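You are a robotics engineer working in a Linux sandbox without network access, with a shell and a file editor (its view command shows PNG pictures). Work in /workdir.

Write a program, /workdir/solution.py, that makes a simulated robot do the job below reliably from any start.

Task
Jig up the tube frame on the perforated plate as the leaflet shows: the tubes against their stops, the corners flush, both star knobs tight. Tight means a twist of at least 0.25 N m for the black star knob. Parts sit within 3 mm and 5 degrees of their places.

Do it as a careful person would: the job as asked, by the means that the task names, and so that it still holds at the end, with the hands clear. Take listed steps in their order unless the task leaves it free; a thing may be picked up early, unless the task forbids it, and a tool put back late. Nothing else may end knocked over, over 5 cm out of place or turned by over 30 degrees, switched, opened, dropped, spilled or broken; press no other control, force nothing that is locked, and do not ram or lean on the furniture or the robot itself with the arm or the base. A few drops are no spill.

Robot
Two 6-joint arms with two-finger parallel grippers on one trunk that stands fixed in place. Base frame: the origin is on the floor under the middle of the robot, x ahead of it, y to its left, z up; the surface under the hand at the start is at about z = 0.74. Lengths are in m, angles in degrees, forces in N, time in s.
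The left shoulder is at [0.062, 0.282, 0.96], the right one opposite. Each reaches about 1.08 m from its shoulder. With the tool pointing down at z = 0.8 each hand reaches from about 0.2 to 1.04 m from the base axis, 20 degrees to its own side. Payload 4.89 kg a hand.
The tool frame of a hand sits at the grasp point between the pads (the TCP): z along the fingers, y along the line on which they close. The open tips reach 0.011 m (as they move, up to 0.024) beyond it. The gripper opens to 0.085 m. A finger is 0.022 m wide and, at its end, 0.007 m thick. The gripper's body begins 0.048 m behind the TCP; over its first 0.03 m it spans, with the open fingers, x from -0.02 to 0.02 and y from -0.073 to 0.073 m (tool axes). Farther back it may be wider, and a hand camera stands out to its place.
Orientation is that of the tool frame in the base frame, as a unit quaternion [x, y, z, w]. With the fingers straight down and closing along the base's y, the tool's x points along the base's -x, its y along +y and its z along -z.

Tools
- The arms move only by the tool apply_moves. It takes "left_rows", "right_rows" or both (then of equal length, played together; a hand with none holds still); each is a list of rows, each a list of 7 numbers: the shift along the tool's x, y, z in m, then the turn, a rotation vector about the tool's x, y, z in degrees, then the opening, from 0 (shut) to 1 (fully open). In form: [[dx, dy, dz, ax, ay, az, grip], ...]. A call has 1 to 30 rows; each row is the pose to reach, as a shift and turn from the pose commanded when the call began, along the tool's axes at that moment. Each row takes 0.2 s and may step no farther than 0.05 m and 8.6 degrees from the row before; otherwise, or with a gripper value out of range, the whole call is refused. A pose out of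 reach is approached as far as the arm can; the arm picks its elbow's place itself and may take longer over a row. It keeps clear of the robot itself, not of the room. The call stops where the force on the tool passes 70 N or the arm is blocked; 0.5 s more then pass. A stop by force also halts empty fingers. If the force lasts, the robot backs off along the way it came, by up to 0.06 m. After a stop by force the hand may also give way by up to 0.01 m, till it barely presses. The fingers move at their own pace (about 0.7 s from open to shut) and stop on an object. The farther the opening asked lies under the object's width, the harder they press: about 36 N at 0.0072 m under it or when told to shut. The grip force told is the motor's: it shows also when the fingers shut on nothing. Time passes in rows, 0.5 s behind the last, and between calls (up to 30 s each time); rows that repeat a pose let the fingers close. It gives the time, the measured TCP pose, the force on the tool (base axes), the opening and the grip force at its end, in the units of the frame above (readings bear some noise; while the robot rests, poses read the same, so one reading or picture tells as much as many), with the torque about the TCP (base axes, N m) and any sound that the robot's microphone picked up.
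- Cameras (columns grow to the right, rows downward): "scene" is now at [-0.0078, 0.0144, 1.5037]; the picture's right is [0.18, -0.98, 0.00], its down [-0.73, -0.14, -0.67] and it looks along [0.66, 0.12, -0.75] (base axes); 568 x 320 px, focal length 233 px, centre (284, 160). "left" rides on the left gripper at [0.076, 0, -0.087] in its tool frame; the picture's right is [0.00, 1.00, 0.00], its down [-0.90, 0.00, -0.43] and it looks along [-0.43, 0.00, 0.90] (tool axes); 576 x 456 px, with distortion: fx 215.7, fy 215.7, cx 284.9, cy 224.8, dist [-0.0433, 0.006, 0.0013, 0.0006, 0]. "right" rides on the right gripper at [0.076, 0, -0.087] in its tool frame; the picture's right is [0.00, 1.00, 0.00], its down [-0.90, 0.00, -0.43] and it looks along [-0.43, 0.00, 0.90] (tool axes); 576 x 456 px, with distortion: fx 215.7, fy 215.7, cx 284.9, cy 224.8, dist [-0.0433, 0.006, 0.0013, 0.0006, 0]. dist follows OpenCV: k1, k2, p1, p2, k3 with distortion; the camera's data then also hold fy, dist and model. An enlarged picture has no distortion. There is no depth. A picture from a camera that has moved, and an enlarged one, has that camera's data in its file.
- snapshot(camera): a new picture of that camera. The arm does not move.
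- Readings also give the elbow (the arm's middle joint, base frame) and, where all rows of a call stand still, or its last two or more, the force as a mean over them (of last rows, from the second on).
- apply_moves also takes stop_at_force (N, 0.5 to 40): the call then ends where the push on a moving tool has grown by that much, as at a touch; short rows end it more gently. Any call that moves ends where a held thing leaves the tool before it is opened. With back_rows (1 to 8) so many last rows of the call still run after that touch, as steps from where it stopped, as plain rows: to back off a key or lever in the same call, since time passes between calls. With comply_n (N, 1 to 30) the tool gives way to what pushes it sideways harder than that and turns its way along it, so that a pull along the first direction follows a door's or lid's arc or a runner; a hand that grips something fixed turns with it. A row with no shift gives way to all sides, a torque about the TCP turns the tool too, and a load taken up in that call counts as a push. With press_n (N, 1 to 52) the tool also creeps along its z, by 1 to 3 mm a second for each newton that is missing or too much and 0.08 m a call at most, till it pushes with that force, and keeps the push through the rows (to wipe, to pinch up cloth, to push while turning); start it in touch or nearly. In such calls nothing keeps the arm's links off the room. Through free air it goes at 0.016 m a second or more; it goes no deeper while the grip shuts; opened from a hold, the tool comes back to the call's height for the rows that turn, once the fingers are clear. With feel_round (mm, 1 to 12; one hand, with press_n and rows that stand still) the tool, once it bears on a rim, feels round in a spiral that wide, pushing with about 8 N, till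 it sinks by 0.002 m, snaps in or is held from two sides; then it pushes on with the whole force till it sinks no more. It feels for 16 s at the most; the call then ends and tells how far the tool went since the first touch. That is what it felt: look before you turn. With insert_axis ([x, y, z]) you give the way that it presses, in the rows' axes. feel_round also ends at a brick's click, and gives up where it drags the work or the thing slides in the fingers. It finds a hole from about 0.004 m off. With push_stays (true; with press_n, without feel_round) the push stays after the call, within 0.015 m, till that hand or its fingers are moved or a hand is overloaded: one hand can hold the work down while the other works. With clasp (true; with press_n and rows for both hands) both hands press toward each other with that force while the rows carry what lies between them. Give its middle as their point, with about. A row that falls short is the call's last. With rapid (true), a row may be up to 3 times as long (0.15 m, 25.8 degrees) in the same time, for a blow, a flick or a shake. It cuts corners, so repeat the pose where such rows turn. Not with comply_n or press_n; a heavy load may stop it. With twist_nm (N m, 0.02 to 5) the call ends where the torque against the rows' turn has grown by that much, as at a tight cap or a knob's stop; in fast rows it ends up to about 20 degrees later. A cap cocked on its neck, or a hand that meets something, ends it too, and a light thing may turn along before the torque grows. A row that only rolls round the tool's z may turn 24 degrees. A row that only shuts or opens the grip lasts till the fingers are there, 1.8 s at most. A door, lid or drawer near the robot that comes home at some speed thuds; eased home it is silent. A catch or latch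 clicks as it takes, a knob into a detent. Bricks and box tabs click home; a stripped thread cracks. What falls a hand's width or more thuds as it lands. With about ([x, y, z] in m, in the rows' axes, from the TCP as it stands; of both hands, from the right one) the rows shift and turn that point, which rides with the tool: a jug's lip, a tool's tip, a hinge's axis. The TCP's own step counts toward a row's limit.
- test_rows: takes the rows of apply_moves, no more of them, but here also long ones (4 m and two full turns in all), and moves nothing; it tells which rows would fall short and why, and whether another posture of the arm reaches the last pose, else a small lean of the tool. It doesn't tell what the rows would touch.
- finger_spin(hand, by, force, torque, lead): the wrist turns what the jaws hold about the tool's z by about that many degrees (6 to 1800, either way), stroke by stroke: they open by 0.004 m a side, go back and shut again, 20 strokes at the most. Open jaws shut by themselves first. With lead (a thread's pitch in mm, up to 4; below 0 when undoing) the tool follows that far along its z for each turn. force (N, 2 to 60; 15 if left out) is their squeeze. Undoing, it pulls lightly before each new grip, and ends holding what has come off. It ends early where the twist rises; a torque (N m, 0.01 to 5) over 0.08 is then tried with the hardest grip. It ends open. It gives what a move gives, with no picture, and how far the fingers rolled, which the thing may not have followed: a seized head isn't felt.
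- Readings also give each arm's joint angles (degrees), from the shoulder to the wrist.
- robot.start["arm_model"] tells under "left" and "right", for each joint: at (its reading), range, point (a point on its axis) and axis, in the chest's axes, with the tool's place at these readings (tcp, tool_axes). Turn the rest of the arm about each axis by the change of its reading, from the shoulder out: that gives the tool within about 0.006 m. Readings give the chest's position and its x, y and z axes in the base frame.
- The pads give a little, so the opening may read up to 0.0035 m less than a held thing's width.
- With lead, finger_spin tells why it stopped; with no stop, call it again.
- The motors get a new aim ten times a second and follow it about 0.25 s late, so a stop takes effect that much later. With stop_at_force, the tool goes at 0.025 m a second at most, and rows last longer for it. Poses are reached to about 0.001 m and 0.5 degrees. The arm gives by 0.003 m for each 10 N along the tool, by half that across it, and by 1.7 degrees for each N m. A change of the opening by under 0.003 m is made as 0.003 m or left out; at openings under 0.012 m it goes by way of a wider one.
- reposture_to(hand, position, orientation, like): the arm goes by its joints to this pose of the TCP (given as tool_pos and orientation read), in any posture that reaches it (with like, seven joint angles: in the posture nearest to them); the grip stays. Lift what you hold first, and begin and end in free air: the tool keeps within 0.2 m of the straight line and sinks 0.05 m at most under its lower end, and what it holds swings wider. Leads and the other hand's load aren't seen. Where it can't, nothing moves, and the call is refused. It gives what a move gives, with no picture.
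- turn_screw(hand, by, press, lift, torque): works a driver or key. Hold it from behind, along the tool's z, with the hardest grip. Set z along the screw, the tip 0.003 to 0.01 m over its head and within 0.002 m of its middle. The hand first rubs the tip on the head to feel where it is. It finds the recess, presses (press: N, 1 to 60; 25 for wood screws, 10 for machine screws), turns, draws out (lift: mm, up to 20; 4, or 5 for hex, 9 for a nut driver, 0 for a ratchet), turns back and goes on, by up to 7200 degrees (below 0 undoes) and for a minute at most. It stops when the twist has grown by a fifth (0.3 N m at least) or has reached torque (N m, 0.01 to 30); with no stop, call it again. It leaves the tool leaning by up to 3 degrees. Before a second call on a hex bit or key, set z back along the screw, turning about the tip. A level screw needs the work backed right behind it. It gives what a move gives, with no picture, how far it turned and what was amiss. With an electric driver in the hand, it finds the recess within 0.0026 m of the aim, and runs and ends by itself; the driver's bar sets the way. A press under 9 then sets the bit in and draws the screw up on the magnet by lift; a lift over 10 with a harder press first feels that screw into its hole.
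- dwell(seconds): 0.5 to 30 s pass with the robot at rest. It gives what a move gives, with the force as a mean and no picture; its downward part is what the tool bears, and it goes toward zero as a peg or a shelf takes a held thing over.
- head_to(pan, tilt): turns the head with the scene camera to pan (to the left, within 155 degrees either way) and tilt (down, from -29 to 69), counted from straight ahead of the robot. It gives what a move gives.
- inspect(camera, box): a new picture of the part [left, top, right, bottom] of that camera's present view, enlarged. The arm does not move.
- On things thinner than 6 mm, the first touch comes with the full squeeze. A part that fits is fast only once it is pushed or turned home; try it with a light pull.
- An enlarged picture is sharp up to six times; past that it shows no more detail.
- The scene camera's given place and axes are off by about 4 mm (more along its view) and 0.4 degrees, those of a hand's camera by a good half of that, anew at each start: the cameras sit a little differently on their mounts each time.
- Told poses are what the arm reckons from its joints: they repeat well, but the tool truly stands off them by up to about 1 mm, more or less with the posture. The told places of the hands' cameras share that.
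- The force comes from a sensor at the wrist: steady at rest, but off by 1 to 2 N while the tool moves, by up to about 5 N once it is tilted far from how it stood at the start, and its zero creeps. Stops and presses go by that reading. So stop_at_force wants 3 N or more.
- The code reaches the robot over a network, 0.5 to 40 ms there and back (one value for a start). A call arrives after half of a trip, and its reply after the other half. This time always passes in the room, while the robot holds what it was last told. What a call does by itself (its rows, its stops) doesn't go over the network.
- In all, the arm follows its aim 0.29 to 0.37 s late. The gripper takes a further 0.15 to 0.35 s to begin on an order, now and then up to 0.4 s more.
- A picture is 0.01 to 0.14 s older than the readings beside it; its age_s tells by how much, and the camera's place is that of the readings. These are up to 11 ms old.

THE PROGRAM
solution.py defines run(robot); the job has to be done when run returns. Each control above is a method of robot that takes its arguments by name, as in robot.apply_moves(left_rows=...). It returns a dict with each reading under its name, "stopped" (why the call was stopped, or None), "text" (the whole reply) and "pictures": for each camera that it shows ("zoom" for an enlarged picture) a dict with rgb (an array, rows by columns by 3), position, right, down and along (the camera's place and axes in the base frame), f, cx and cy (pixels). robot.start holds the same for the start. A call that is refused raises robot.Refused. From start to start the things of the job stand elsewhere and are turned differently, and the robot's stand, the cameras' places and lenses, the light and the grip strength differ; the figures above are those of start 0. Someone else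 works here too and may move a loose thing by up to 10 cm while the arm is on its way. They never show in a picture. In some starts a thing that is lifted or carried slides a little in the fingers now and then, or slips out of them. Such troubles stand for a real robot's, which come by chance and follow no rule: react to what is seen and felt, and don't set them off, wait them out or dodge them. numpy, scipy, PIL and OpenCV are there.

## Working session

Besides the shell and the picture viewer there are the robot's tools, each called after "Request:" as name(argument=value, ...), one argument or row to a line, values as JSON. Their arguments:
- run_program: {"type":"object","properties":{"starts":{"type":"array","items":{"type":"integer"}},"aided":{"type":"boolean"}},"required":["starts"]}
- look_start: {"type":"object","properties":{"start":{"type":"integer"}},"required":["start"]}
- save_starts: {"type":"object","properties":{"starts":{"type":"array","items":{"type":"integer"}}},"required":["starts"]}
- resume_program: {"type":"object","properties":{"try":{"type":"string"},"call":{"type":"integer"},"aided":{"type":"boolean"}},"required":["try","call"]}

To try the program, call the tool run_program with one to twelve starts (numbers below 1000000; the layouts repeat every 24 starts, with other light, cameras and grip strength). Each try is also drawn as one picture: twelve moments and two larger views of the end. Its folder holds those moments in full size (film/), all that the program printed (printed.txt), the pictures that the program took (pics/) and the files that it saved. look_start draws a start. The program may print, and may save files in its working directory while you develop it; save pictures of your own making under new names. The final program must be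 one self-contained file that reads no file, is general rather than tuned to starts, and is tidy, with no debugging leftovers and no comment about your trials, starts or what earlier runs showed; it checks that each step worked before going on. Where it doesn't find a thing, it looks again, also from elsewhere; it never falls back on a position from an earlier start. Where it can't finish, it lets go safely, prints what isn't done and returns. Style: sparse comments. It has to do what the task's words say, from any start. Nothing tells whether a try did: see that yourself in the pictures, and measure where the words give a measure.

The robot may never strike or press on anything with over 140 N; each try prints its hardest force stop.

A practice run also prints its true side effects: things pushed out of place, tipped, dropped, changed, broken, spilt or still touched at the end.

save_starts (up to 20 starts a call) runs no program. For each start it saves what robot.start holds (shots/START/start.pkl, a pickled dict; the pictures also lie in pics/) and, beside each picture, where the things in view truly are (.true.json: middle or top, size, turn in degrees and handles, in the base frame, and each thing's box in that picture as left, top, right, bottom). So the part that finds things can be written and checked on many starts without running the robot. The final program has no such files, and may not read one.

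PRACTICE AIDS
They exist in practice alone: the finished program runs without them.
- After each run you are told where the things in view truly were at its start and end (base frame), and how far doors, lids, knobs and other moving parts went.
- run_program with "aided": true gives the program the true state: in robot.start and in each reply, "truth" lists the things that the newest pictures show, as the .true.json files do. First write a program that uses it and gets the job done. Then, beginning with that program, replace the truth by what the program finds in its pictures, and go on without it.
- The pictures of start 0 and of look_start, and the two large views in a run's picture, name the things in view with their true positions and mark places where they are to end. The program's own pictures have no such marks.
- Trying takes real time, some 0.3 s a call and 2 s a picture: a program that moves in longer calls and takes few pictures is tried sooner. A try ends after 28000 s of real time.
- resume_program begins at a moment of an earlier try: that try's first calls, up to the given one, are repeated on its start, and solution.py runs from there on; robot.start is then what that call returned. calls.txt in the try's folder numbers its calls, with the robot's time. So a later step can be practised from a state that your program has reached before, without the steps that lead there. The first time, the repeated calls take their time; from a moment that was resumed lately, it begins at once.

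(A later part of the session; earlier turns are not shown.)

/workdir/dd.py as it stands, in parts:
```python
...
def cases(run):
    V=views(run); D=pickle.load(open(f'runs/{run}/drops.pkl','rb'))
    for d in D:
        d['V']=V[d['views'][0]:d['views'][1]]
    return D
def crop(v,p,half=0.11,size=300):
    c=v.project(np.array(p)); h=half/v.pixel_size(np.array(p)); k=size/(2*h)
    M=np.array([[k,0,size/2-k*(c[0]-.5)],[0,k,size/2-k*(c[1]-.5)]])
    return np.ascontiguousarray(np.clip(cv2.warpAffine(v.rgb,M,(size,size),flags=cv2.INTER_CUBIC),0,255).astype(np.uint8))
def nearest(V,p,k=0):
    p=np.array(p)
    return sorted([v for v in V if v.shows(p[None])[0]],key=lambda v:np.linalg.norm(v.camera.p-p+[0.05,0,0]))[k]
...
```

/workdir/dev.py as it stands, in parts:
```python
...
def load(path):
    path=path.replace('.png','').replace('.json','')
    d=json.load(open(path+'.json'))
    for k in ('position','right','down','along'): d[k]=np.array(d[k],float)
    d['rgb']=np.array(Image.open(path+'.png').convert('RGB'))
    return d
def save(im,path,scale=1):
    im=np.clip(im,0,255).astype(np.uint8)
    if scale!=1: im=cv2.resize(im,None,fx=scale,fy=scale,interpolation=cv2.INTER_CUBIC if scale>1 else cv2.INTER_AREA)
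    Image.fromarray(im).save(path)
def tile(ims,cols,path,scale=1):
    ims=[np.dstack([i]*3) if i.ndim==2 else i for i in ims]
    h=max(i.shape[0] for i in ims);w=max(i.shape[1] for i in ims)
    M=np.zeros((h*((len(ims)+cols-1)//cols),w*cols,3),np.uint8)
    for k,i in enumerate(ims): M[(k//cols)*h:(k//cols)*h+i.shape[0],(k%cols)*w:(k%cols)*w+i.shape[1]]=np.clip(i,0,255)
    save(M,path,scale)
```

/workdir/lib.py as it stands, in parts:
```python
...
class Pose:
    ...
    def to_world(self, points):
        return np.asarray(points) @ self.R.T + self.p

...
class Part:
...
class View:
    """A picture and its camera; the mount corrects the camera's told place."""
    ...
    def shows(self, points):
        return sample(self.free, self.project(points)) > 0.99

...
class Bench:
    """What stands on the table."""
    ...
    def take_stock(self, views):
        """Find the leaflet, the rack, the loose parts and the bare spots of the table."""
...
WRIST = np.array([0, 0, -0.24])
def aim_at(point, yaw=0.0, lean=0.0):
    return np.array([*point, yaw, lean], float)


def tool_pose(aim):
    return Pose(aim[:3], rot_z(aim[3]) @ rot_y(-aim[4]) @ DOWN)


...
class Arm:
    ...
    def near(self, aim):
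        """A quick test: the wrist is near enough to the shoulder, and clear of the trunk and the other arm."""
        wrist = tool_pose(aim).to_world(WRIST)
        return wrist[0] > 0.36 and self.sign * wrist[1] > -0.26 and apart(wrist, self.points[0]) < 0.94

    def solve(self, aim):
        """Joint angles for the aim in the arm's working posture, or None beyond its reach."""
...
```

```bash
cd /workdir && for f in x_debug.py x_drop.py ed.py lg.py rv.py dd.py ds.py t_plan.py dev.py slips.py; do echo "#### $f"; cat $f; done; ls runs
```

```text
#### x_debug.py


# ======== development logging only
import pickle as _pickle, time as _time
_run = run
def run(robot):
    log = open("log.txt", "w"); views = []
    def P(*a):
        print(*a, file=log, flush=True)
    np.set_printoptions(precision=4, suppress=True, linewidth=200)
    play, look = Arm.play, Arm.look
    def _play(self, rows, **o):
        r = play(self, rows, **o)
        P(f"  t{r['t']:.1f} {self.side[0]} n{len(rows)} {o or ''} aim {self.aim[:3]} {self.aim[3:].round(1)} w{self.opening*1e3:.1f} F{self.force.round(1)} T{self.torque.round(2)}", r["stopped"] or "", r.get("sound") or "")
        if "feel_round" in o or "twist_nm" in o: P("     ", [l for l in r["text"].splitlines() if not l.startswith(("left_", "right_", "chest", "head", "t:"))])
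        return r
    def _look(self, *a, **k):
        v = look(self, *a, **k); v.n = len(views)
        w = copy.copy(v); w.rgb = v.rgb.astype(np.uint8); w.free = v.free > 0; w.frame = None; w.tensors = {}; w.colours = {}
        views.append(dict(state={k: (x.p, x.R) if isinstance(x, Pose) else x for k, x in w.__dict__.items()}, side=self.side, t=self.reply["t"]))
        P(f"  look #{v.n}")
        return v
    Arm.play, Arm.look = _play, _look
    def show(x):
        if isinstance(x, Part): return f"<{x.kind} {x.middle} yaw{x.pose.yaw:.1f} t{x.tilt} m{x.merit:.2f}>"
        if isinstance(x, Pose): return f"<{x.p} {turn_of(x.R).round(1)}>"
        if isinstance(x, Transfer): return f"[{x.arm.side} {show(x.part)} pick{x.pick} place{x.place} open{x.grasp.opening:.3f} c{x.cost:.1f}]"
        if isinstance(x, View): return f"#{x.n}"
        return str(x) if isinstance(x, (str, float, int, bool, np.ndarray, np.bool_, type(None))) else type(x).__name__
    def note(kind, v, **k): views[v.n].setdefault("notes", []).append(dict(what=kind, **k))
    def wrap_(name):
        f = getattr(Job, name)
        def g(self, *a, **k):
            P(name, *map(show, a))
            try: r = f(self, *a, **k)
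            except Exception as e:
                P(" !", name, repr(e)); raise
            if r is not None: P(" ->", name, show(r))
            if name == "survey":
                P("   missing", self.bench.missing(), "plate", show(self.bench.plate)); [P("   ", show(p)) for p in self.bench.loose]
            if name == "as_seen": note("target", a[0], part=r.kind, pose=(r.pose.p, r.pose.R), goal=(a[1].pose.p, a[1].pose.R), plate=(self.bench.plate.p, self.bench.plate.R))
            return r
        setattr(Job, name, g)
    for n in "survey install take look_at as_seen insert set_down fit_in push check empty_hand tighten".split(): wrap_(n)
    G = globals(); fh, cf = G["fit_held"], G["confirmed"]
    def _fh(view, load):
        r = fh(view, load); d = r.p - load.pose.p
        P("   held", load.kind, "d", (d * 1e3).round(2), "turn", turn_of(r.R @ load.pose.R.T).round(1))
        note("held", view, part=load.kind, before=(load.pose.p, load.pose.R), pose=(r.p, r.R)); return r
    def _cf(view, part, span):
        r = cf(view, part, span)
        if view.camera.p[2] < 1.08:
            P("   confirmed", show(r), "d", None if r is None else ((r.middle - part.middle) * 1e3).round(2))
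            note("confirm", view, part=part.kind, before=(part.pose.p, part.pose.R), pose=r and (r.pose.p, r.pose.R))
        return r
    G["fit_held"], G["confirmed"] = _fh, _cf
    try: _run(robot)
    finally: _pickle.dump(views, open("views.pkl", "wb"))
#### x_drop.py


# ======== development logging only
import pickle as _pickle, time as _time
_run = run
def run(robot):
    log = open("log.txt", "w"); views = []
    def P(*a):
        print(*a, file=log, flush=True)
    np.set_printoptions(precision=4, suppress=True, linewidth=200)
    play, look = Arm.play, Arm.look
    def _play(self, rows, **o):
        r = play(self, rows, **o)
        P(f"  t{r['t']:.1f} {self.side[0]} n{len(rows)} {o or ''} aim {self.aim[:3]} {self.aim[3:].round(1)} w{self.opening*1e3:.1f} F{self.force.round(1)} T{self.torque.round(2)}", r["stopped"] or "", r.get("sound") or "")
        if "feel_round" in o or "twist_nm" in o: P("     ", [l for l in r["text"].splitlines() if not l.startswith(("left_", "right_", "chest", "head", "t:"))])
        return r
    def _look(self, *a, **k):
        v = look(self, *a, **k); v.n = len(views)
        w = copy.copy(v); w.rgb = v.rgb.astype(np.uint8); w.free = v.free > 0; w.frame = None; w.tensors = {}; w.colours = {}
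        views.append(dict(state={k: (x.p, x.R) if isinstance(x, Pose) else x for k, x in w.__dict__.items()}, side=self.side, t=self.reply["t"]))
        P(f"  look #{v.n}")
        return v
    Arm.play, Arm.look = _play, _look
    def show(x):
        if isinstance(x, Part): return f"<{x.kind} {x.middle} yaw{x.pose.yaw:.1f} t{x.tilt} m{x.merit:.2f}>"
        if isinstance(x, Pose): return f"<{x.p} {turn_of(x.R).round(1)}>"
        if isinstance(x, Transfer): return f"[{x.arm.side} {show(x.part)} pick{x.pick} place{x.place} open{x.grasp.opening:.3f} c{x.cost:.1f}]"
        if isinstance(x, View): return f"#{x.n}"
        return str(x) if isinstance(x, (str, float, int, bool, np.ndarray, np.bool_, type(None))) else type(x).__name__
    def note(kind, v, **k): views[v.n].setdefault("notes", []).append(dict(what=kind, **k))
    def wrap_(name):
        f = getattr(Job, name)
        def g(self, *a, **k):
            P(name, *map(show, a))
            try: r = f(self, *a, **k)
            except Exception as e:
                P(" !", name, repr(e)); raise
            if r is not None: P(" ->", name, show(r))
            if name == "survey":
                P("   missing", self.bench.missing(), "plate", show(self.bench.plate)); [P("   ", show(p)) for p in self.bench.loose]
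            if name == "as_seen": note("target", a[0], part=r.kind, pose=(r.pose.p, r.pose.R), goal=(a[1].pose.p, a[1].pose.R), plate=(self.bench.plate.p, self.bench.plate.R))
            return r
        setattr(Job, name, g)
    for n in "survey install take look_at as_seen insert set_down fit_in push check empty_hand tighten".split(): wrap_(n)
    G = globals(); fh, cf = G["fit_held"], G["confirmed"]
    def _fh(view, load):
        r = fh(view, load); d = r.p - load.pose.p
        P("   held", load.kind, "d", (d * 1e3).round(2), "turn", turn_of(r.R @ load.pose.R.T).round(1))
        note("held", view, part=load.kind, before=(load.pose.p, load.pose.R), pose=(r.p, r.R)); return r
    def _cf(view, part, span):
        r = cf(view, part, span)
        if view.camera.p[2] < 1.08:
            P("   confirmed", show(r), "d", None if r is None else ((r.middle - part.middle) * 1e3).round(2))
            note("confirm", view, part=part.kind, before=(part.pose.p, part.pose.R), pose=r and (r.pose.p, r.pose.R))
        return r
    G["fit_held"], G["confirmed"] = _fh, _cf
    try: _run(robot)
    finally: _pickle.dump(views, open("views.pkl", "wb"))


# ======== development: let parts go on the way
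STARTS={(0.5839, 0.1474): 3, (0.5678, 0.1765): 8, (0.595, 0.2545): 5, (0.5581, 0.2426): 9, (0.624, 0.2288): 2, (0.5318, 0.1767): 11, (0.6786, 0.3174): 6, (0.6317, 0.2357): 7, (0.6077, 0.294): 0, (0.5373, 0.1596): 10, (0.5631, 0.2182): 4, (0.6095, 0.0901): 1}
FIRST={0:3,1:6,2:8,3:9,4:10,5:11,6:12,7:13,8:15,9:16,10:17,11:8}
_run2=run
def run(robot):
    s=STARTS.get(tuple(robot.start['left_tool_pos'][:2]),0); rng=np.random.default_rng(s+SEED)
    S=dict(arm=None,done=set(),job=None); data=[]
    fit,play,look,survey,install=Job.fit_in,Arm.play,Arm.look,Job.survey,Job.install
    insp=robot.inspect; last={}
    def _fit(self,aim,goal):
        k=len(self.done); S['job']=self
        if k>=FIRST[s] and k not in S['done']:
            S['done'].add(k); S['arm']=self.arm; S['share']=rng.uniform(0,.9); S['goal']=aim
        try: return fit(self,aim,goal)
        finally: S['arm']=None
    def _play(self,rows,**o):
        if S['arm'] is self:
            job=S['job']; P=np.array([self.tool.to_world(np.array(r[:3])) for r in rows])
            moving=np.linalg.norm(np.diff(np.vstack([self.tool.p,P])[:,:2],axis=0),axis=1)>.004
            near=np.flatnonzero((outside(job.bench.slab,P)<.04)&moving)
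            if len(near):
                k=near[int(S['share']*len(near))]; S['arm']=None
                g=min((self.opening+.012)/FULL_OPENING,1)
                R=[[float(v) for v in r]+[float(self.grip if i<k else g)] for i,r in enumerate(rows[:k+3])]
                self.grip=g
                self.read(robot.apply_moves(**{self.side+'_rows':R}))
                S['drop']=(job.load.kind,P[k]); job.load=None
                raise Surprise(f"DROPPED {S['drop'][0]} at {P[k].round(3)}")
        return play(self,rows,**o)
    class Tap:
        def __getattr__(self,n): return getattr(robot,n)
        def inspect(self,**k):
            r=robot.inspect(**k); last.setdefault('truth',[]).extend(r.get('truth') or []); last['n']=last.get('n',0)+1; return r
    def _survey(self,*a,**k):
        last['truth']=[]; n0=last.get('n',0)
        survey(self,*a,**k); b=self.bench
        pk=lambda ps:[(p.kind,p.pose.p,p.pose.R) for p in ps]
        T={(t['name'],tuple(t['centre'])):t for t in last['truth']}
        data.append(dict(views=(last['n']-10,last['n']),truth=list(T.values()),drop=S.pop('drop',None),placed=pk(b.placed),loose=pk(b.loose),plate=(b.plate.p,b.plate.R),missing=b.missing()))
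        _pickle.dump(data,open('drops.pkl','wb'))
        if STOP_IF_MISSING and any(b.missing().values()): raise Unfinished(f"missing {[k for k,v in b.missing().items() if v]}")
    Job.fit_in,Arm.play,Job.survey=_fit,_play,_survey
    _run2(Tap())
SEED=0; STOP_IF_MISSING=True
#### ed.py
def sub(f,*pairs):
    import glob
    p=glob.glob(f'/workdir/src/p{f}_*.py')[0]; s=open(p).read()
    for a,b in zip(pairs[::2],pairs[1::2]):
        assert s.count(a)==1,(s.count(a),a)
        s=s.replace(a,b)
    open(p,'w').write(s)
#### lg.py
import sys,re
# lg.py run start_pattern nth nlines
run,pat,nth,n=sys.argv[1],sys.argv[2],int(sys.argv[3]),int(sys.argv[4]); back=int(sys.argv[5]) if len(sys.argv)>5 else 0
L=open(f'runs/{run}/log.txt').read().splitlines()
idx=[i for i,l in enumerate(L) if re.search(pat,l)]
i=idx[nth]
for l in L[max(i-back,0):i+n]:
    if l.startswith(('as_seen','look_at','  look')): 
        if l.startswith('  look'): print(l,end=';')
        continue
    l=re.sub(r'stopped in row (\d+) \(\w+ hand\): (.{0,28}).*',r'STOP\1 \2',l).replace("{'stop_at_force': ","{f").replace('aim ','')
    print(re.sub(r'\s+',' ',l)[:230])
#### rv.py
"""views of a run"""
import pickle,sys
from lib import *
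from dev import *
from ds import overlay
POSES=("told","camera","tool")
def views(run):
    out=[]
    for d in pickle.load(open(f'runs/{run}/views.pkl','rb')):
        v=View.__new__(View)
        for k,x in d['state'].items(): setattr(v,k,Pose(*x) if k in POSES and x is not None else x)
        v.rgb=v.rgb.astype(np.float32); v.free=v.free.astype(np.float32)
        v.frame=np.zeros_like(v.free); v.frame[2:-2,2:-2]=1
        v.tensors={};v.colours={};v.notes=d.get('notes',[]);v.side=d['side'];v.t=d['t']
        out.append(v)
    return out
def draw(v,scale=1.0,only=None):
    im=np.ascontiguousarray(np.clip(v.rgb*(0.8+.2*v.free[...,None]),0,255).astype(np.uint8))
    im=cv2.resize(im,None,fx=scale,fy=scale,interpolation=cv2.INTER_CUBIC)
    for n in v.notes:
        if only and n['what'] not in only: continue
        for key,col in (('before',(255,255,0)),('pose',(0,255,0))):
            if n.get(key) is None or (n['what']=='target'): continue
            p=Pose(*n[key]); held=n['what']=='held'
            if held: p=v.tool@p
            _,uv,_,_=v.outline(SHAPES[n['part']],p,held)
            for q in uv: cv2.circle(im,(int(round(q[0]*scale-.5)),int(round(q[1]*scale-.5))),1 if key=='pose' else 0,col,-1)
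    cv2.putText(im,f"#{v.n}",(4,16),0,0.6,(255,0,255),2)
    return im
if __name__=="__main__":
    V=views(sys.argv[1]); ids=[int(a) for a in sys.argv[2:]]
    ims=[draw(V[i]) for i in ids]; print([i.shape for i in ims])
    tile(ims,2,'v/a.png')
#### dd.py
from rv import *
def cases(run):
    V=views(run); D=pickle.load(open(f'runs/{run}/drops.pkl','rb'))
    for d in D:
        d['V']=V[d['views'][0]:d['views'][1]]
    return D
def crop(v,p,half=0.11,size=300):
    c=v.project(np.array(p)); h=half/v.pixel_size(np.array(p)); k=size/(2*h)
    M=np.array([[k,0,size/2-k*(c[0]-.5)],[0,k,size/2-k*(c[1]-.5)]])
    return np.ascontiguousarray(np.clip(cv2.warpAffine(v.rgb,M,(size,size),flags=cv2.INTER_CUBIC),0,255).astype(np.uint8))
def nearest(V,p,k=0):
    p=np.array(p)
    return sorted([v for v in V if v.shows(p[None])[0]],key=lambda v:np.linalg.norm(v.camera.p-p+[0.05,0,0]))[k]
if __name__=="__main__":
    ims=[]
    for s in range(12):
        for i,d in enumerate(cases(f'021_start{s}')):
            if d['drop'] is not None:
                p=d['drop'][1].copy(); p[2]=.79
                im=crop(nearest(d['V'],p),p,0.13); cv2.putText(im,f"{s}.{i} {d['drop'][0]}",(3,14),0,.5,(255,0,255),2); ims.append(im)
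    tile(ims,5,'v/a.png')
#### ds.py
import pickle,glob,json
from lib import *
from dev import *
def survey(s):
    d=pickle.load(open(f'runs/016_start{s}/survey.pkl','rb'))
    out=[]
    for v in d['views']:
        m=d[v['side']]
        mount=Pose(m[0],m[1])
        if s==0 and v['side']=='right': mount=Pose(m[0]+np.array([0,.0022,.0046]),m[1])
        w=View(v['pic'],mount,Pose(*v['tool']),v['opening']);w.tag=v['tag'];w.side=v['side'];w.truth=v['truth']
        out.append(w)
    m=d['left']
    return out,Pose([m[2][0],m[2][1],PLATE_TOP],m[3])
def truth(s):
    T={}
    vs,_=survey(s)
    for v in vs:
        for t in v.truth or []:
            T[(t['name'],tuple(np.round(t['centre'],3)))]=t
    return list(T.values())
def overlay(v,shape,pose,held=False,margin=20,size=380):
    pts,uv,n,_=v.outline(shape,pose,held)
    allp=v.project(pose.to_world(shape.edges(pose.to_local(v.camera.p))[0]))
    c=(allp.min(0)+allp.max(0))/2;h=(allp.max(0)-allp.min(0)).max()/2+margin;k=size/(2*h)
    M=np.array([[k,0,size/2-k*(c[0]-.5)],[0,k,size/2-k*(c[1]-.5)]])
    im=cv2.warpAffine(v.rgb*(0.75+.25*v.free[...,None]),M,(size,size),flags=cv2.INTER_CUBIC)
    im=np.ascontiguousarray(np.clip(im,0,255).astype(np.uint8))
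    if len(uv):
        off,f=v.edge_offsets(uv,n,1.5,1)
        for q,o,g in zip(uv,off,f):
            q=(q-c)*k+size/2
            cv2.circle(im,(int(round(q[0])),int(round(q[1]))),1,(0,255,0) if g and abs(o)<1.2 else (255,0,0),-1)
    return im
#### t_plan.py
from ds import *
import time,sys
class R: pass
for s in map(int,sys.argv[1:]):
    r=R();r.start=pickle.load(open(f'shots/{s}/start.pkl','rb'))
    arms=[Arm(r,'left'),Arm(r,'right')]
    B=pickle.load(open(f'v/bench{s}.pkl','rb'));row=[];T=time.time()
    for kind,at,yaw in steps():
        goal=Part(kind,B.plate@Pose(at,rot_z(yaw)))
        for k in range(4):
            t=time.time();a=next_action(B,arms,goal);t=time.time()-t
            if a is None: row.append(f'{kind}:NONE({t:.0f}s)');break
            if arms[0] is not a.arm: arms.reverse()
            B.loose.remove(a.part)
            if isinstance(a,Push): row.append(f'PUSH {kind} {(a.end-a.start)[:2].round(2)}');B.loose.append(a.goal);continue
            if a.cost>3 or a.goal is not goal or t>4: row.append(f'{kind}{"" if a.goal is goal else " VIA"} {a.arm.side[0]} c{a.cost:.1f} g{a.grasp.cost:.1f} {a.pick[3:].round()}>{a.place[3:].round()} {t:.0f}s;')
            if a.goal is goal: B.placed.append(goal);break
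            B.loose.append(a.goal)
    print(s,f'{time.time()-T:.0f}s',*row)
#### dev.py
import numpy as np, json, cv2, glob, pickle
from PIL import Image
def load(path):
    path=path.replace('.png','').replace('.json','')
    d=json.load(open(path+'.json'))
    for k in ('position','right','down','along'): d[k]=np.array(d[k],float)
    d['rgb']=np.array(Image.open(path+'.png').convert('RGB'))
    return d
def save(im,path,scale=1):
    im=np.clip(im,0,255).astype(np.uint8)
    if scale!=1: im=cv2.resize(im,None,fx=scale,fy=scale,interpolation=cv2.INTER_CUBIC if scale>1 else cv2.INTER_AREA)
    Image.fromarray(im).save(path)
def tile(ims,cols,path,scale=1):
    ims=[np.dstack([i]*3) if i.ndim==2 else i for i in ims]
    h=max(i.shape[0] for i in ims);w=max(i.shape[1] for i in ims)
    M=np.zeros((h*((len(ims)+cols-1)//cols),w*cols,3),np.uint8)
    for k,i in enumerate(ims): M[(k//cols)*h:(k//cols)*h+i.shape[0],(k%cols)*w:(k%cols)*w+i.shape[1]]=np.clip(i,0,255)
    save(M,path,scale)
#### slips.py
import sys,re,glob
import numpy as np
for f in sorted(sum((glob.glob(f'runs/{r}_start*/log.txt') for r in sys.argv[1:]),[])):
    L=open(f).read().splitlines(); n=0
    for i,l in enumerate(L):
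        if l.startswith(' -> take ['): n+=1; kind=re.search(r'<([a-z ]+) \[',l)[1]; t0,p0=last
        m=re.match(r"  t(\S+) \w n(\d+).* aim \[(.*?)\]",l)
        if m:
            last=(float(m[1]),np.array(m[3].split(),float))
            if 'held thing left' in l: print(f[5:-8],'carry',n,kind,'dt',round(last[0]-t0,1),'from',p0,'d',((last[1]-p0)*1e3).round(),re.search(r'row \d+',l)[0],'of',m[2])
        if l.startswith('   held'):
            v=np.array(re.findall(r'-?\d+\.\d*',l),float)
            if abs(v[:3]).max()>2 or abs(v[3:]).max()>3: print('     slide?',f[5:-8],'carry',n,l.strip())
    print(f[5:-8],'carries',n)
002_start1
003_start0
004_start0
005_start0
006_start0
007_start0
008_start0
009_start0
010_start0
011_start0
012_start0
013_start0
014_start0
015_start0
016_start0
016_start1
016_start10
016_start11
016_start2
016_start3
016_start4
016_start5
016_start6
016_start7
016_start8
016_start9
017_start0
017_start4
017_start5
018_start0
019_start0
020_start0
020_start1
020_start4
020_start5
020_start7
021_start0
021_start1
021_start10
021_start11
021_start2
021_start3
021_start4
021_start5
021_start6
021_start7
021_start8
021_start9
```

View /workdir/start0/pics/000_left.png

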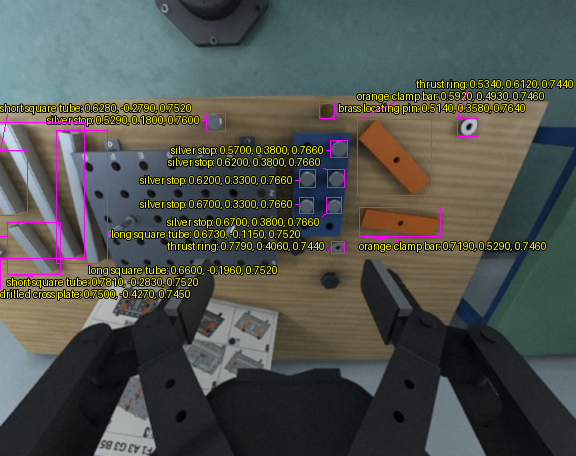

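```bash
cd /workdir && ls runs/021_start6 runs/020_start0 && python3 slips.py 020 021 && for s in 0 1 2 3 4 5 6 7 8 9 10 11; do echo "== $s"; cat runs/021_start$s/printed.txt | cut -c1-150 | head -14; done
```

```text
runs/020_start0:
calls.txt
film
film.png
log.txt
pics
printed.txt
solution.py
views.pkl

runs/021_start6:
calls.txt
drops.pkl
film
film.png
log.txt
pics
printed.txt
solution.py
views.pkl
020_start0 carry 10 long tube dt 1.4 from [ 0.6271 -0.1947  0.7704] d [ 1. -1. 99.] row 4 of 4
     slide? 020_start0 carry 14 held cross plate d [ 0.15 -0.06  2.7 ] turn [-0.   0.6 -0. ]
     slide? 020_start0 carry 16 held bar d [-0.01  0.49  5.32] turn [-0.  -0.5 -0.2]
020_start0 carries 20
     slide? 020_start1 carry 10 held long tube d [0.71 0.19 2.07] turn [0.  0.4 0.1]
     slide? 020_start1 carry 11 held short tube d [-2.27 -0.33 -2.47] turn [-0.  -3.7 -0.1]
020_start1 carries 19
     slide? 020_start4 carry 5 held stop d [-0.97 -0.54  4.28] turn [-0.  -0.1  0. ]
020_start4 carry 6 stop dt 3.5 from [0.3871 0.2105 0.7672] d [ 29. 123.  26.] row 10 of 21
020_start4 carries 22
020_start5 carries 5
     slide? 020_start7 carry 19 held knob d [ 6.39  0.2  -5.36] turn [-1.2  0.  -1.4]
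020_start7 carries 19
021_start0 carries 7
021_start1 carries 15
     slide? 021_start10 carry 7 held stop d [-0.49 -0.54  3.74] turn [0. 5. 0.]
     slide? 021_start10 carry 22 held knob d [-0.44 -0.24  0.  ] turn [0.  0.  4.2]
021_start10 carries 22
     slide? 021_start11 carry 12 held long tube d [  0.18  -0.59 -10.76] turn [ 0.  -5.1  0.3]
021_start11 carries 15
021_start2 carry 4 stop dt 1.5 from [0.6692 0.2793 0.7926] d [ -0.   1. 111.] row 5 of 5
021_start2 carries 6
021_start3 carries 13
021_start4 carry 9 pin dt 1.3 from [0.788  0.2702 0.7915] d [-1. -0. 90.] row 4 of 4
     slide? 021_start4 carry 11 held pin d [-2.52  0.55  4.  ] turn [-0.  -2.4  0. ]
     slide? 021_start4 carry 15 held long tube d [ 4.14 -0.43  6.1 ] turn [0.1 4.1 0.2]
021_start4 carry 16 short tube dt 1.4 from [ 0.4588 -0.3472  0.7708] d [ -1.   1. 120.] row 5 of 5
021_start4 carries 18
021_start5 carry 1 stop dt 1.1 from [0.6704 0.33   0.793 ] d [-0.  0. 49.] row 3 of 3
     slide? 021_start5 carry 10 held long tube d [1.02 0.03 4.87] turn [-0.  -1.1 -0.1]
021_start5 carries 10
021_start6 carry 2 stop dt 1.3 from [0.6624 0.2904 0.7879] d [ 0.  0. 75.] row 4 of 4
021_start6 carry 5 stop dt 1.4 from [0.5802 0.3978 0.787 ] d [ -0.  -0. 111.] row 5 of 5
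     slide? 021_start6 carry 6 held stop d [-1.76 -0.35  2.94] turn [-0.1  0.8  0.1]
     slide? 021_start6 carry 7 held stop d [0.64 0.11 3.68] turn [0.  6.4 0. ]
021_start6 carries 11
021_start7 carries 14
021_start8 carry 2 stop dt 1.3 from [0.7712 0.231  0.7927] d [-0.  0. 49.] row 3 of 3
021_start8 carry 13 short tube dt 1.7 from [ 0.9206 -0.3731  0.7706] d [  0.   1. 123.] row 5 of 5
021_start8 carries 21
021_start9 carries 18
== 0
DROPPED stop at [0.687 0.082 0.904]; looking again
DROPPED stop at [0.707 0.29  0.841]; looking again
no stop is within reach; looking again
no stop is within reach; looking again
no stop is within reach; looking again
no stop is within reach; looking again
no stop is within reach; looking again
no stop is within reach; looking again
no stop is within reach; looking again
Stopped: a stop could not be put in place
Not done: stop at F5, pin at D2, pin at D4, long tube at B5-F5, long tube at B1-F1, short tube at A3, short tube at G3, cross plate at D3, bar at B3, 
== 1
DROPPED pin at [ 0.805 -0.053  0.848]; looking again
DROPPED pin at [ 0.841 -0.043  0.871]; looking again
DROPPED long tube at [ 0.759 -0.24   0.901]; looking again
DROPPED long tube at [ 0.72  -0.088  0.901]; looking again
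no long tube is within reach; looking again
no long tube is within reach; looking again
no long tube is within reach; looking again
no long tube is within reach; looking again
Stopped: a long tube could not be put in place
Not done: long tube at B1-F1, short tube at A3, short tube at G3, cross plate at D3, bar at B3, bar at F3, ring at B3, ring at F3, knob at B3, knob at
== 2
stopped in row 5 (left hand): the held thing left the tool; the commanded pose is now the measured one; looking again
no stop is within reach; looking again
no stop is within reach; looking again
no stop is within reach; looking again
no stop is within reach; looking again
no stop is within reach; looking again
Stopped: a stop could not be put in place
Not done: stop at F5, pin at D2, pin at D4, long tube at B5-F5, long tube at B1-F1, short tube at A3, short tube at G3, cross plate at D3, bar at B3, 
== 3
DROPPED long tube at [ 0.678 -0.252  0.902]; looking again
DROPPED short tube at [ 0.69  -0.168  0.893]; looking again
the short tube is no longer there; looking again
the short tube is no longer there; looking again
the short tube is no longer there; looking again
the short tube is no longer there; looking again
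the short tube is no longer there; looking again
Stopped: a short tube could not be put in place
Not done: short tube at G3, cross plate at D3, bar at B3, bar at F3, ring at B3, ring at F3, knob at B3, knob at F3
== 4
stopped in row 4 (left hand): the held thing left the tool; the commanded pose is now the measured one; looking again
stopped in row 5 (right hand): the held thing left the tool; the commanded pose is now the measured one; looking again
DROPPED short tube at [ 0.651 -0.151  0.939]; looking again
the short tube is no longer there; looking again
the short tube is no longer there; looking again
the short tube is no longer there; looking again
the short tube is no longer there; looking again
Stopped: a short tube could not be put in place
Not done: short tube at G3, cross plate at D3, bar at B3, bar at F3, ring at B3, ring at F3, knob at B3, knob at F3
== 5
stopped in row 3 (left hand): the held thing left the tool; the commanded pose is now the measured one; looking again
no long tube is within reach; looking again
no long tube is within reach; looking again
no long tube is within reach; looking again
no long tube is within reach; looking again
no long tube is within reach; looking again
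Stopped: a long tube could not be put in place
Not done: long tube at B1-F1, short tube at A3, short tube at G3, cross plate at D3, bar at B3, bar at F3, ring at B3, ring at F3, knob at B3, knob at
== 6
stopped in row 4 (left hand): the held thing left the tool; the commanded pose is now the measured one; looking again
the stop was missed; looking again
stopped in row 5 (left hand): the held thing left the tool; the commanded pose is now the measured one; looking again
out of reach; looking again
out of reach; looking again
out of reach; looking again
no stop is within reach; looking again
no stop is within reach; looking again
no stop is within reach; looking again
no stop is within reach; looking again
the stop is no longer there; looking again
Stopped: a stop could not be put in place
Not done: stop at F5, pin at D2, pin at D4, long tube at B5-F5, long tube at B1-F1, short tube at A3, short tube at G3, cross plate at D3, bar at B3, 
== 7
DROPPED bar at [0.635 0.132 0.889]; looking again
Stopped: missing ['bar']
Not done: bar at B3, bar at F3, ring at B3, ring at F3, knob at B3, knob at F3
== 8
stopped in row 3 (left hand): the held thing left the tool; the commanded pose is now the measured one; looking again
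stopped in row 5 (right hand): the held thing left the tool; the commanded pose is now the measured one; looking again
DROPPED ring at [0.777 0.164 0.881]; looking again
DROPPED ring at [ 0.791 -0.092  0.883]; looking again
the ring is no longer there; looking again
the ring is no longer there; looking again
the ring is no longer there; looking again
the ring is no longer there; looking again
Stopped: a ring could not be put in place
Not done: ring at F3, knob at B3, knob at F3
== 9
something is in the way of the stop; looking again
DROPPED ring at [ 0.694 -0.015  0.881]; looking again
the ring is no longer there; looking again
the ring is no longer there; looking again
the ring is no longer there; looking again
the ring is no longer there; looking again
Stopped: a ring could not be put in place
Not done: ring at F3, knob at B3, knob at F3
== 10
the ring is no longer there; looking again
DROPPED knob at [0.695 0.099 0.894]; looking again
out of reach; looking again
out of reach; looking again
out of reach; looking again
out of reach; looking again
Stopped: a knob could not be put in place
Not done: knob at B3, knob at F3
== 11
DROPPED long tube at [ 0.683 -0.184  0.893]; looking again
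DROPPED long tube at [ 0.645 -0.139  0.903]; looking again
no long tube is within reach; looking again
no long tube is within reach; looking again
DROPPED short tube at [ 0.637 -0.006  0.893]; looking again
the short tube is no longer there; looking again
the short tube is no longer there; looking again
the short tube is no longer there; looking again
the short tube is no longer there; looking again
the short tube is no longer there; looking again
Stopped: a short tube could not be put in place
Not done: short tube at G3, cross plate at D3, bar at B3, bar at F3, ring at B3, ring at F3, knob at B3, knob at F3
```

```bash
cd /workdir && cat > /tmp/a.py <<'E'
from dd import *
np.set_printoptions(precision=3,suppress=True,linewidth=200)
for s in range(12):
    D=cases(f'021_start{s}')
    prev=None
    for i,d in enumerate(D):
        T={}
        for t in d['truth']: T[(t['name'],tuple(np.round(t['centre'],3)))]=t
        if prev is not None:
            pl=Pose(*d['plate'])
            placed=[Part(k,Pose(p,R)) for k,p,R in d['placed']]
            for (n,c),t in T.items():
                if not any(n==m and np.linalg.norm(np.array(c)-e)<.004 for m,e in prev) and not any(np.linalg.norm(p.middle-c)<.004 for p in placed):
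                    print(s,i,n,(np.array(c)-[*pl.p[:2],.74])*1e3,{k:v for k,v in t.items() if k not in('name','centre','box','size','camera')})
        prev=list(T)
print(D[0]['truth'][0])
E
python3 /tmp/a.py 2>&1 | cut -c1-220 || true; PYTHONPATH=. python3 /tmp/a.py | cut -c1-200
```

```text
0 1 silver stop [ -6.925 -11.88   62.   ] {'yaw': -145.0, 'tilt': 0, 'foot_top_z': [0.782, 0.822]}
0 2 silver stop [ 54.075 158.12   13.   ] {'yaw': 89.0, 'tilt': 90, 'foot_top_z': [0.735, 0.77]}
1 1 brass locating pin [23.361  0.349 66.   ] {'yaw': 96.0, 'tilt': 0, 'foot_top_z': [0.782, 0.83]}
1 2 brass locating pin [ 31.361 -34.651  53.   ] {'yaw': -34.0, 'tilt': 90, 'foot_top_z': [0.779, 0.807]}
1 3 long square tube [  22.361 -246.651   12.   ] {'yaw': 9.0, 'tilt': 0, 'foot_top_z': [0.74, 0.765]}
1 3 long square tube [ -27.639 -291.651   12.   ] {'yaw': 4.0, 'tilt': 0, 'foot_top_z': [0.74, 0.765]}
1 4 long square tube [-72.639  -1.651  58.   ] {'yaw': 90.0, 'tilt': 22, 'foot_top_z': [0.782, 0.815]}
2 1 silver stop [ 14.414 183.867  20.   ] {'yaw': 16.0, 'tilt': 180, 'foot_top_z': [0.74, 0.78]}
3 1 long square tube [ -28.161 -307.936   12.   ] {'yaw': -5.0, 'tilt': 0, 'foot_top_z': [0.74, 0.765]}
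3 2 short square tube [ -14.161 -128.936   60.   ] {'yaw': 26.0, 'tilt': 10, 'foot_top_z': [0.782, 0.818]}
4 1 brass locating pin [189.632 235.983  12.   ] {'yaw': 180.0, 'tilt': 79, 'foot_top_z': [0.734, 0.77]}
4 2 short square tube [-119.368 -370.017   12.   ] {'yaw': 138.0, 'tilt': 0, 'foot_top_z': [0.74, 0.765]}
4 3 short square tube [   0.632 -122.017   60.   ] {'yaw': 154.0, 'tilt': 165, 'foot_top_z': [0.784, 0.816]}
6 1 silver stop [-46.804 190.828  13.   ] {'yaw': -89.0, 'tilt': 90, 'foot_top_z': [0.735, 0.77]}
6 2 silver stop [ 50.196 404.828  13.   ] {'yaw': -14.0, 'tilt': 90, 'foot_top_z': [0.736, 0.769]}
6 3 silver stop [-158.804  334.828   13.   ] {'yaw': 174.0, 'tilt': 90, 'foot_top_z': [0.735, 0.77]}
6 4 silver stop [ 29.196 519.828  13.   ] {'yaw': 179.0, 'tilt': 90, 'foot_top_z': [0.736, 0.769]}
7 1 orange clamp bar [ -5.825 125.173  73.   ] {'yaw': -90.0, 'tilt': 0, 'foot_top_z': [0.807, 0.819]}
8 2 short square tube [ 102.409 -380.863   12.   ] {'yaw': 7.0, 'tilt': 0, 'foot_top_z': [0.74, 0.765]}
8 3 thrust ring [ -0.591 191.137   4.   ] {'yaw': 127.0, 'tilt': 0, 'foot_top_z': [0.74, 0.749]}
8 4 thrust ring [ -4.591 -35.863  46.   ] {'yaw': -154.0, 'tilt': 0, 'foot_top_z': [0.782, 0.791]}
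9 1 silver stop [-168.08   213.142   20.   ] {'yaw': 104.0, 'tilt': 0, 'foot_top_z': [0.74, 0.78]}
9 2 thrust ring [  1.92  -41.858  46.   ] {'yaw': -38.0, 'tilt': 180, 'foot_top_z': [0.782, 0.791]}
10 1 thrust ring [-48.819 511.614   4.   ] {'yaw': -156.0, 'tilt': 0, 'foot_top_z': [0.74, 0.749]}
11 1 long square tube [ 119.692 -284.36    12.   ] {'yaw': 48.0, 'tilt': 90, 'foot_top_z': [0.74, 0.765]}
11 2 long square tube [ -65.308 -204.36    53.   ] {'yaw': 49.0, 'tilt': 81, 'foot_top_z': [0.74, 0.847]}
11 5 short square tube [-20.308 -52.36   69.   ] {'yaw': 18.0, 'tilt': 166, 'foot_top_z': [0.782, 0.836]}
{'name': 'silver stop', 'centre': [0.57, 0.28, 0.766], 'size': [0.025, 0.025, 0.04], 'yaw': -90.0, 'tilt': 0, 'foot_top_z': [0.746, 0.786]}Traceback (most recent call last):
  File "/tmp/a.py", line 1, in <module>
    from dd import *
  File "/workdir/dd.py", line 1, in <module>
    from rv import *
  File "/workdir/rv.py", line 3, in <module>
    from lib import *
  File "/workdir/lib.py", line 11, in <module>
    import cv2
ModuleNotFoundError: No module named 'cv2'
```

```bash
cd /workdir && cat > /tmp/a.py <<'E'
from dd import *
D=cases('021_start0'); d=D[2]; pl=Pose(*d['plate'])
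p=pl.p+[.054,.165,-.03]
V=sorted([v for v in d['V'] if v.shows(p[None])[0]],key=lambda v:-(v.camera.p[1]-p[1]))
ims=[crop(v,p,0.09,380) for v in V[:3]]
print([(v.camera.p-p).round(2) for v in V])
p=pl.p+[-.125,.12,-.03]
V=sorted([v for v in d['V'] if v.shows(p[None])[0]],key=lambda v:(v.camera.p[0]-p[0]))
ims+=[crop(v,p,0.09,380) for v in V[:2]]
im=np.array(Image.open('start0/pics/000_scene.png').convert('RGB'))
st=pickle.load(open('shots/0/start.pkl','rb'));v=View(st['pictures']['scene']); ims.append(crop(v,[.6,.15,.76],.2,380))
tile(ims,3,'v/a.png')
E
python3 /tmp/a.py; ls pics | head; ls runs/004_start0/pics runs/003_start0/pics | head -40
```

```text
[array([-0.13,  0.31,  0.38]), array([0.07, 0.09, 0.38]), array([-0.13,  0.07,  0.39]), array([-0.13, -0.14,  0.39]), array([-0.03, -0.23,  0.36])]
runs/003_start0/pics:
000_left.json
000_left.png
000_right.json
000_right.png
000_scene.json
000_scene.png
001_zoom.json
001_zoom.png
002_zoom.json
002_zoom.png
003_zoom.json
003_zoom.png
004_zoom.json
004_zoom.png
005_zoom.json
005_zoom.png
006_zoom.json
006_zoom.png
007_left.json
007_left.png

runs/004_start0/pics:
000_left.json
000_left.png
000_right.json
000_right.png
000_scene.json
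000_scene.png
001_zoom.json
001_zoom.png
003_left.json
003_left.png
005_left.json
005_left.png
008_left.json
008_left.png
012_left.json
012_left.png
015_left.json
```

View /workdir/v/a.png

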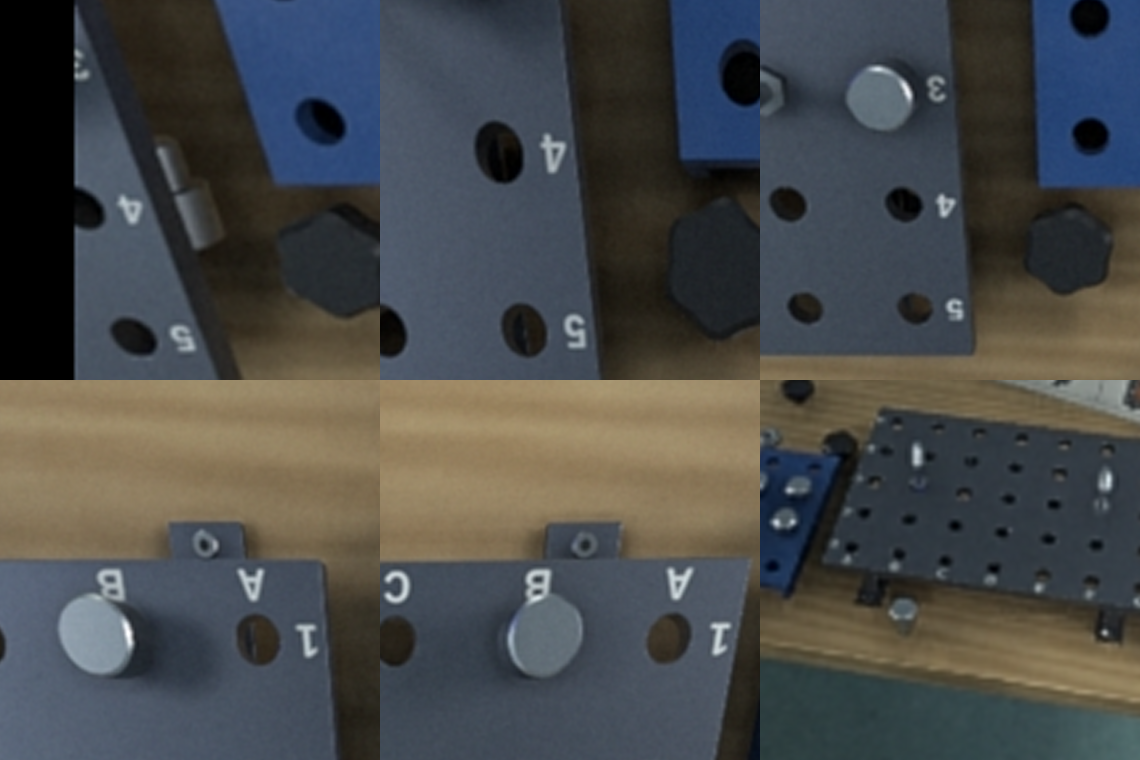

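```bash
cd /workdir && python3 lg.py 021_start6 "out of reach" 0 6 9; echo ....; python3 lg.py 021_start6 "out of reach" 2 5 6; echo; grep -n -i "reach" runs/021_start6/calls.txt | head -5 | cut -c1-400; echo ....; python3 lg.py 021_start10 "DROPPED" 0 14 3; echo ....; python3 lg.py 021_start5 "^survey" -1 1 2; grep -A16 "missing" runs/021_start5/log.txt | tail -14 | cut -c1-120
```

```text
 t380.7 l n5 [0.7543 0.6146 0.788 ] [-90. -49.9] w24.8 F[ 0.9 1. -2.9] T[0.17 0.02 0.05] 
 t381.9 l n3 [0.7546 0.6144 0.7775] [-90.1 -50.4] w24.8 F[ 0.5 0.5 -3.8] T[ 0.31 -0.01 0.02] 
  look #66; held stop d [0.2 0.39 0.24] turn [-0.1 -0. 0.1]
 t383.9 l n8 {f5} [0.7547 0.6143 0.7655] [-90. -49.8] w24.8 F[ 0.2 0.5 -1.3] T[ 0.26 -0.05 -0.01] STOP7 the force on the tool change
 t385.1 l n1 [0.7546 0.6143 0.7655] [-90. -49.8] w34.7 F[ 0.1 0.9 -2.2] T[ 0.23 -0.05 -0.01] 
take [left <stop [0.7548 0.6212 0.7525] yaw90.0 t90 m0.00> pick[ 0.7548 0.6441 0.7665 90. -45. ] place[ 0.7428 0.6341 0.783 30.6297 45. ] open0.035 c0.3]
 t386.5 l n2 [0.755 0.6145 0.8005] [-90.1 -49.9] w34.7 F[ 0.1 1. -3.1] T[ 0.32 -0.05 -0.03] 
 t389.5 l n21 [0.7533 0.6282 0.8138] [ -3.3 -47.4] w34.7 F[ 0.7 -1. 0.2] T[ 0.15 -0.02 -0.11] 
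 ! take Surprise('out of reach')
empty_hand
survey
 t390.7 l n3 [0.7519 0.6277 0.8351] [ -3.5 -47.3] w34.7 F[ 0.6 -0.8 -0.1] T[ 0.11 0. -0.1 ] 
 ! survey Surprise('out of reach')
empty_hand
....
survey
 t390.7 l n3 [0.7519 0.6277 0.8351] [ -3.5 -47.3] w34.7 F[ 0.6 -0.8 -0.1] T[ 0.11 0. -0.1 ] 
 ! survey Surprise('out of reach')
empty_hand
survey
 t391.6 l n2 [0.7496 0.6278 0.8576] [ -3.6 -46.9] w34.7 F[ 0. -0.7 -0.2] T[ 0.1 -0.06 -0.09] 
 ! survey Surprise('out of reach')
empty_hand
survey
 t392.9 l n2 [0.7469 0.6272 0.8805] [ -3.5 -46.6] w34.7 F[ 0.7 -1.1 -0.1] T[ 0.15 0. -0.13] 
 t396.5 l n15 [0.7277 0.1016 1.0505] [-0.1 -0.3] w85.1 F[ 0. -0.1 -0.4] T[0.01 0. 0. ] 

....
 -> take [left <knob [0.8016 0.2086 0.753 ] yaw52.7 t0 m0.46> pick[ 0.8016 0.2086 0.7751 -60.1103 0. ] place[ 0.695 0.0994 0.8721 -15.1103 0. ] open0.054 c0.2]
fit_in [ 0.695 0.0994 0.8721 -15.1103 0. ] <knob [0.695 0.0994 0.85 ] yaw-0.1 t0 m0.00>
 t630.4 l n5 [0.8011 0.209 0.8937] [-60.1 0.1] w44.1 F[-0.4 0.1 -0.8] T[ 0. -0.06 0.02] 
 ! fit_in Surprise('DROPPED knob at [0.695 0.099 0.894]')
empty_hand
survey
 t635.3 l n7 [0.6952 0.0202 1.0507] [ 0.2 -0.1] w85.0 F[-0.4 0.2 -0.4] T[-0.01 -0.04 -0.01] 
  look #83; t637.6 l n8 [0.6945 0.2393 1.0494] [ 0.2 -0.1] w85.0 F[-0.3 -0.3 0. ] T[ 0.04 -0.03 -0.01] 
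  look #84; t640.0 l n8 [0.8911 0.2631 1.0511] [0. 3.3] w85.0 F[-1. 0.5 0.5] T[-0.06 -0.12 -0.02] 
  look #85; t642.4 l n8 [0.9034 0.4788 1.0492] [-0.1 1.4] w85.0 F[-0.6 0.1 -0.1] T[ 0. -0.1 0.01] 
  look #86; t644.8 l n8 [0.6952 0.4793 1.0502] [-0.2 0.2] w85.0 F[0.1 0.3 0.2] T[-0.02 0.03 -0.02] 
  look #87; t647.6 l n10 [0.4188 0.6186 1.0511] [ 0.1 -0.3] w85.0 F[-0.4 -0.3 -0.1] T[ 0.06 -0.05 0. ] 
....
 <ring [0.8362 0.5877 0.7445] yaw0.0 t0 m0.37>
empty_hand
survey
   missing {'stop': 0, 'pin': 0, 'long tube': 0, 'short tube': 0, 'cross plate': 0, 'bar': 0, 'ring': 0, 'knob': 0} plat
    <long tube [ 0.753  -0.1019  0.7525] yaw-0.5 t0 m0.64>
    <cross plate [ 0.8321 -0.3973  0.745 ] yaw77.1 t0 m0.75>
    <bar [0.9242 0.5766 0.746 ] yaw75.6 t0 m0.74>
    <bar [0.7359 0.5105 0.746 ] yaw3.0 t0 m0.69>
    <short tube [ 0.8848 -0.2443  0.7525] yaw-33.5 t0 m0.62>
    <short tube [ 0.688  -0.2852  0.7525] yaw-45.1 t0 m0.62>
    <knob [0.9197 0.3025 0.753 ] yaw30.7 t0 m0.53>
    <knob [1.0205 0.4509 0.753 ] yaw20.2 t0 m0.45>
    <ring [0.8362 0.588  0.7445] yaw0.0 t0 m0.39>
    <ring [0.736  0.6034 0.7445] yaw0.0 t0 m0.39>
 ! install Unfinished('a long tube could not be put in place')
empty_hand
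  t518.6 l n12  aim [0.4204 0.6195 1.0498] [0. 0.] w85.2 F[-0.3 -0.9 -0.1] T[ 0.15 -0.03  0.  ]  
```

```bash
cd /workdir && python3 lg.py 021_start10 "out of reach" 0 3 14; cat > /tmp/a.py <<'E'
from dd import *
np.set_printoptions(precision=3,suppress=True,linewidth=200)
class R: pass
r=R();r.start=pickle.load(open('shots/6/start.pkl','rb')); a=Arm(r,'left'); print(a.limits.T, a.home)
for yaw in range(-90,91,15):
    aim=aim_at([.754,.62,.81],yaw,-47.5); print(yaw,a.near(aim),a.solve(aim),tool_pose(aim).to_world(WRIST))
r.start=pickle.load(open('shots/5/start.pkl','rb')); arms=[Arm(r,'right'),Arm(r,'left')]
d=cases('021_start5')[-1]; B=Bench(Pose(*d['plate'])); B.placed=[Part(k,Pose(p,Q)) for k,p,Q in d['placed']]
B.take_stock(d['V']); print(B.plate.p,B.leaflet.pose.p,B.leaflet.pose.yaw)
T=[p for p in B.loose if p.kind=='long tube'][0]; print(T.middle-B.plate.p, T.pose.yaw)
v=nearest(d['V'],T.middle); save(np.hstack([crop(v,T.middle,.25,500),crop(nearest(d['V'],T.middle,1),T.middle,.25,500)]),'v/a.png')
E
python3 /tmp/a.py
```

```text
 t670.1 r n10 [ 0.4205 -0.6203 1.0485] [ 0.2 -0.1] w85.0 F[-0.6 0.2 -0.3] T[-0.02 -0.09 0.01] 
take [left <knob [0.8889 0.2276 0.753 ] yaw45.4 t0 m0.45> pick[ 0.8889 0.2276 0.7751 -0.1103 0. ] place[ 0.695 0.0994 0.8721 -15.1103 0. ] open0.054 c0.6]
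 t674.5 l n17 [0.8904 0.2291 0.8354] [0.2 0.2] w54.2 F[-1.2 0.3 0. ] T[-0.03 -0.15 0. ] 
  look #93; confirmed <knob [0.889 0.2277 0.753 ] yaw44.6 t0 m0.58> d [0.11 0.1 0. ]
 -> look_at [0. 0. 0.]
 t676.1 l n4 [0.889 0.2272 0.798 ] [-0.3 -0.2] w54.2 F[-0.5 0. 0.5] T[ 0. -0.08 0.02] 
 t678.4 l n8 {f6} [0.8885 0.228 0.7747] [0.1 0.3] w54.2 F[-0.9 -0.3 0.4] T[ 0.07 -0.13 0.01] 
 t680.3 l n1 [0.8885 0.228 0.7748] [0.1 0.3] w44.1 F[-0.7 -0.3 0.4] T[ 0.08 -0.11 0.01] 
 -> take [left <knob [0.889 0.2277 0.753 ] yaw44.6 t0 m0.45> pick[ 0.889 0.2277 0.7751 -0.1103 0. ] place[ 0.695 0.0994 0.8721 -15.1103 0. ] open0.054 c0.2]
fit_in [ 0.695 0.0994 0.8721 -15.1103 0. ] <knob [0.695 0.0994 0.85 ] yaw-0.1 t0 m0.00>
 t682.0 l n5 [0.8895 0.228 0.8932] [0.1 0.2] w44.1 F[-0.7 0.1 -0.8] T[-0.01 -0.09 0. ] 
 t684.3 l n8 [0.6964 0.1009 0.9005] [-15.2 0.7] w44.1 F[ 3.8 2.6 13.1] T[ 0.09 -0.2 -0.01] 
 ! fit_in Surprise('out of reach')
empty_hand
 t685.8 l n4 [0.6961 0.1007 0.9005] [-15.2 0.6] w44.1 F[ 3.6 2.3 13.2] T[ 0.14 -0.12 -0.02] 
[[-170.  -95.    2.  -66. -170. -175.]
 [ 170.  112.  164.  273.  170.  175.]] [ -2.92  17.85  84.93 102.78  89.98  -2.95]
-90 True [ -12.91    48.858   88.803  151.351  135.942 -108.734] [0.754 0.443 0.972]
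-75 True [-12.578  50.536  79.513 127.396 137.443 -86.41 ] [0.8   0.449 0.972]
-60 True [-13.159  54.023  67.684 104.144 134.895 -65.854] [0.842 0.467 0.972]
-45 True [-14.506  59.181  54.221  84.388 129.463 -48.892] [0.879 0.495 0.972]
-30 True [-16.45   65.559  39.563  68.174 122.293 -35.397] [0.907 0.532 0.972]
-15 True [-18.83   72.841  23.715  54.356 114.226 -24.358] [0.925 0.574 0.972]
0 True None [0.931 0.62  0.972]
15 True None [0.925 0.666 0.972]
30 True None [0.907 0.708 0.972]
45 True None [0.879 0.745 0.972]
60 True [-33.328  67.79   33.59   57.097  70.665  18.748] [0.842 0.773 0.972]
75 True [-36.02   60.802  48.429  68.91   62.354  28.659] [0.8   0.791 0.972]
90 True [-38.376  54.563  62.243  82.67   54.669  40.457] [0.754 0.797 0.972]
[0.795 0.1   0.782] [1.005 0.118 0.74 ] -1.5000000000000002
[-0.042 -0.202 -0.03 ] -0.4772021343975731
```

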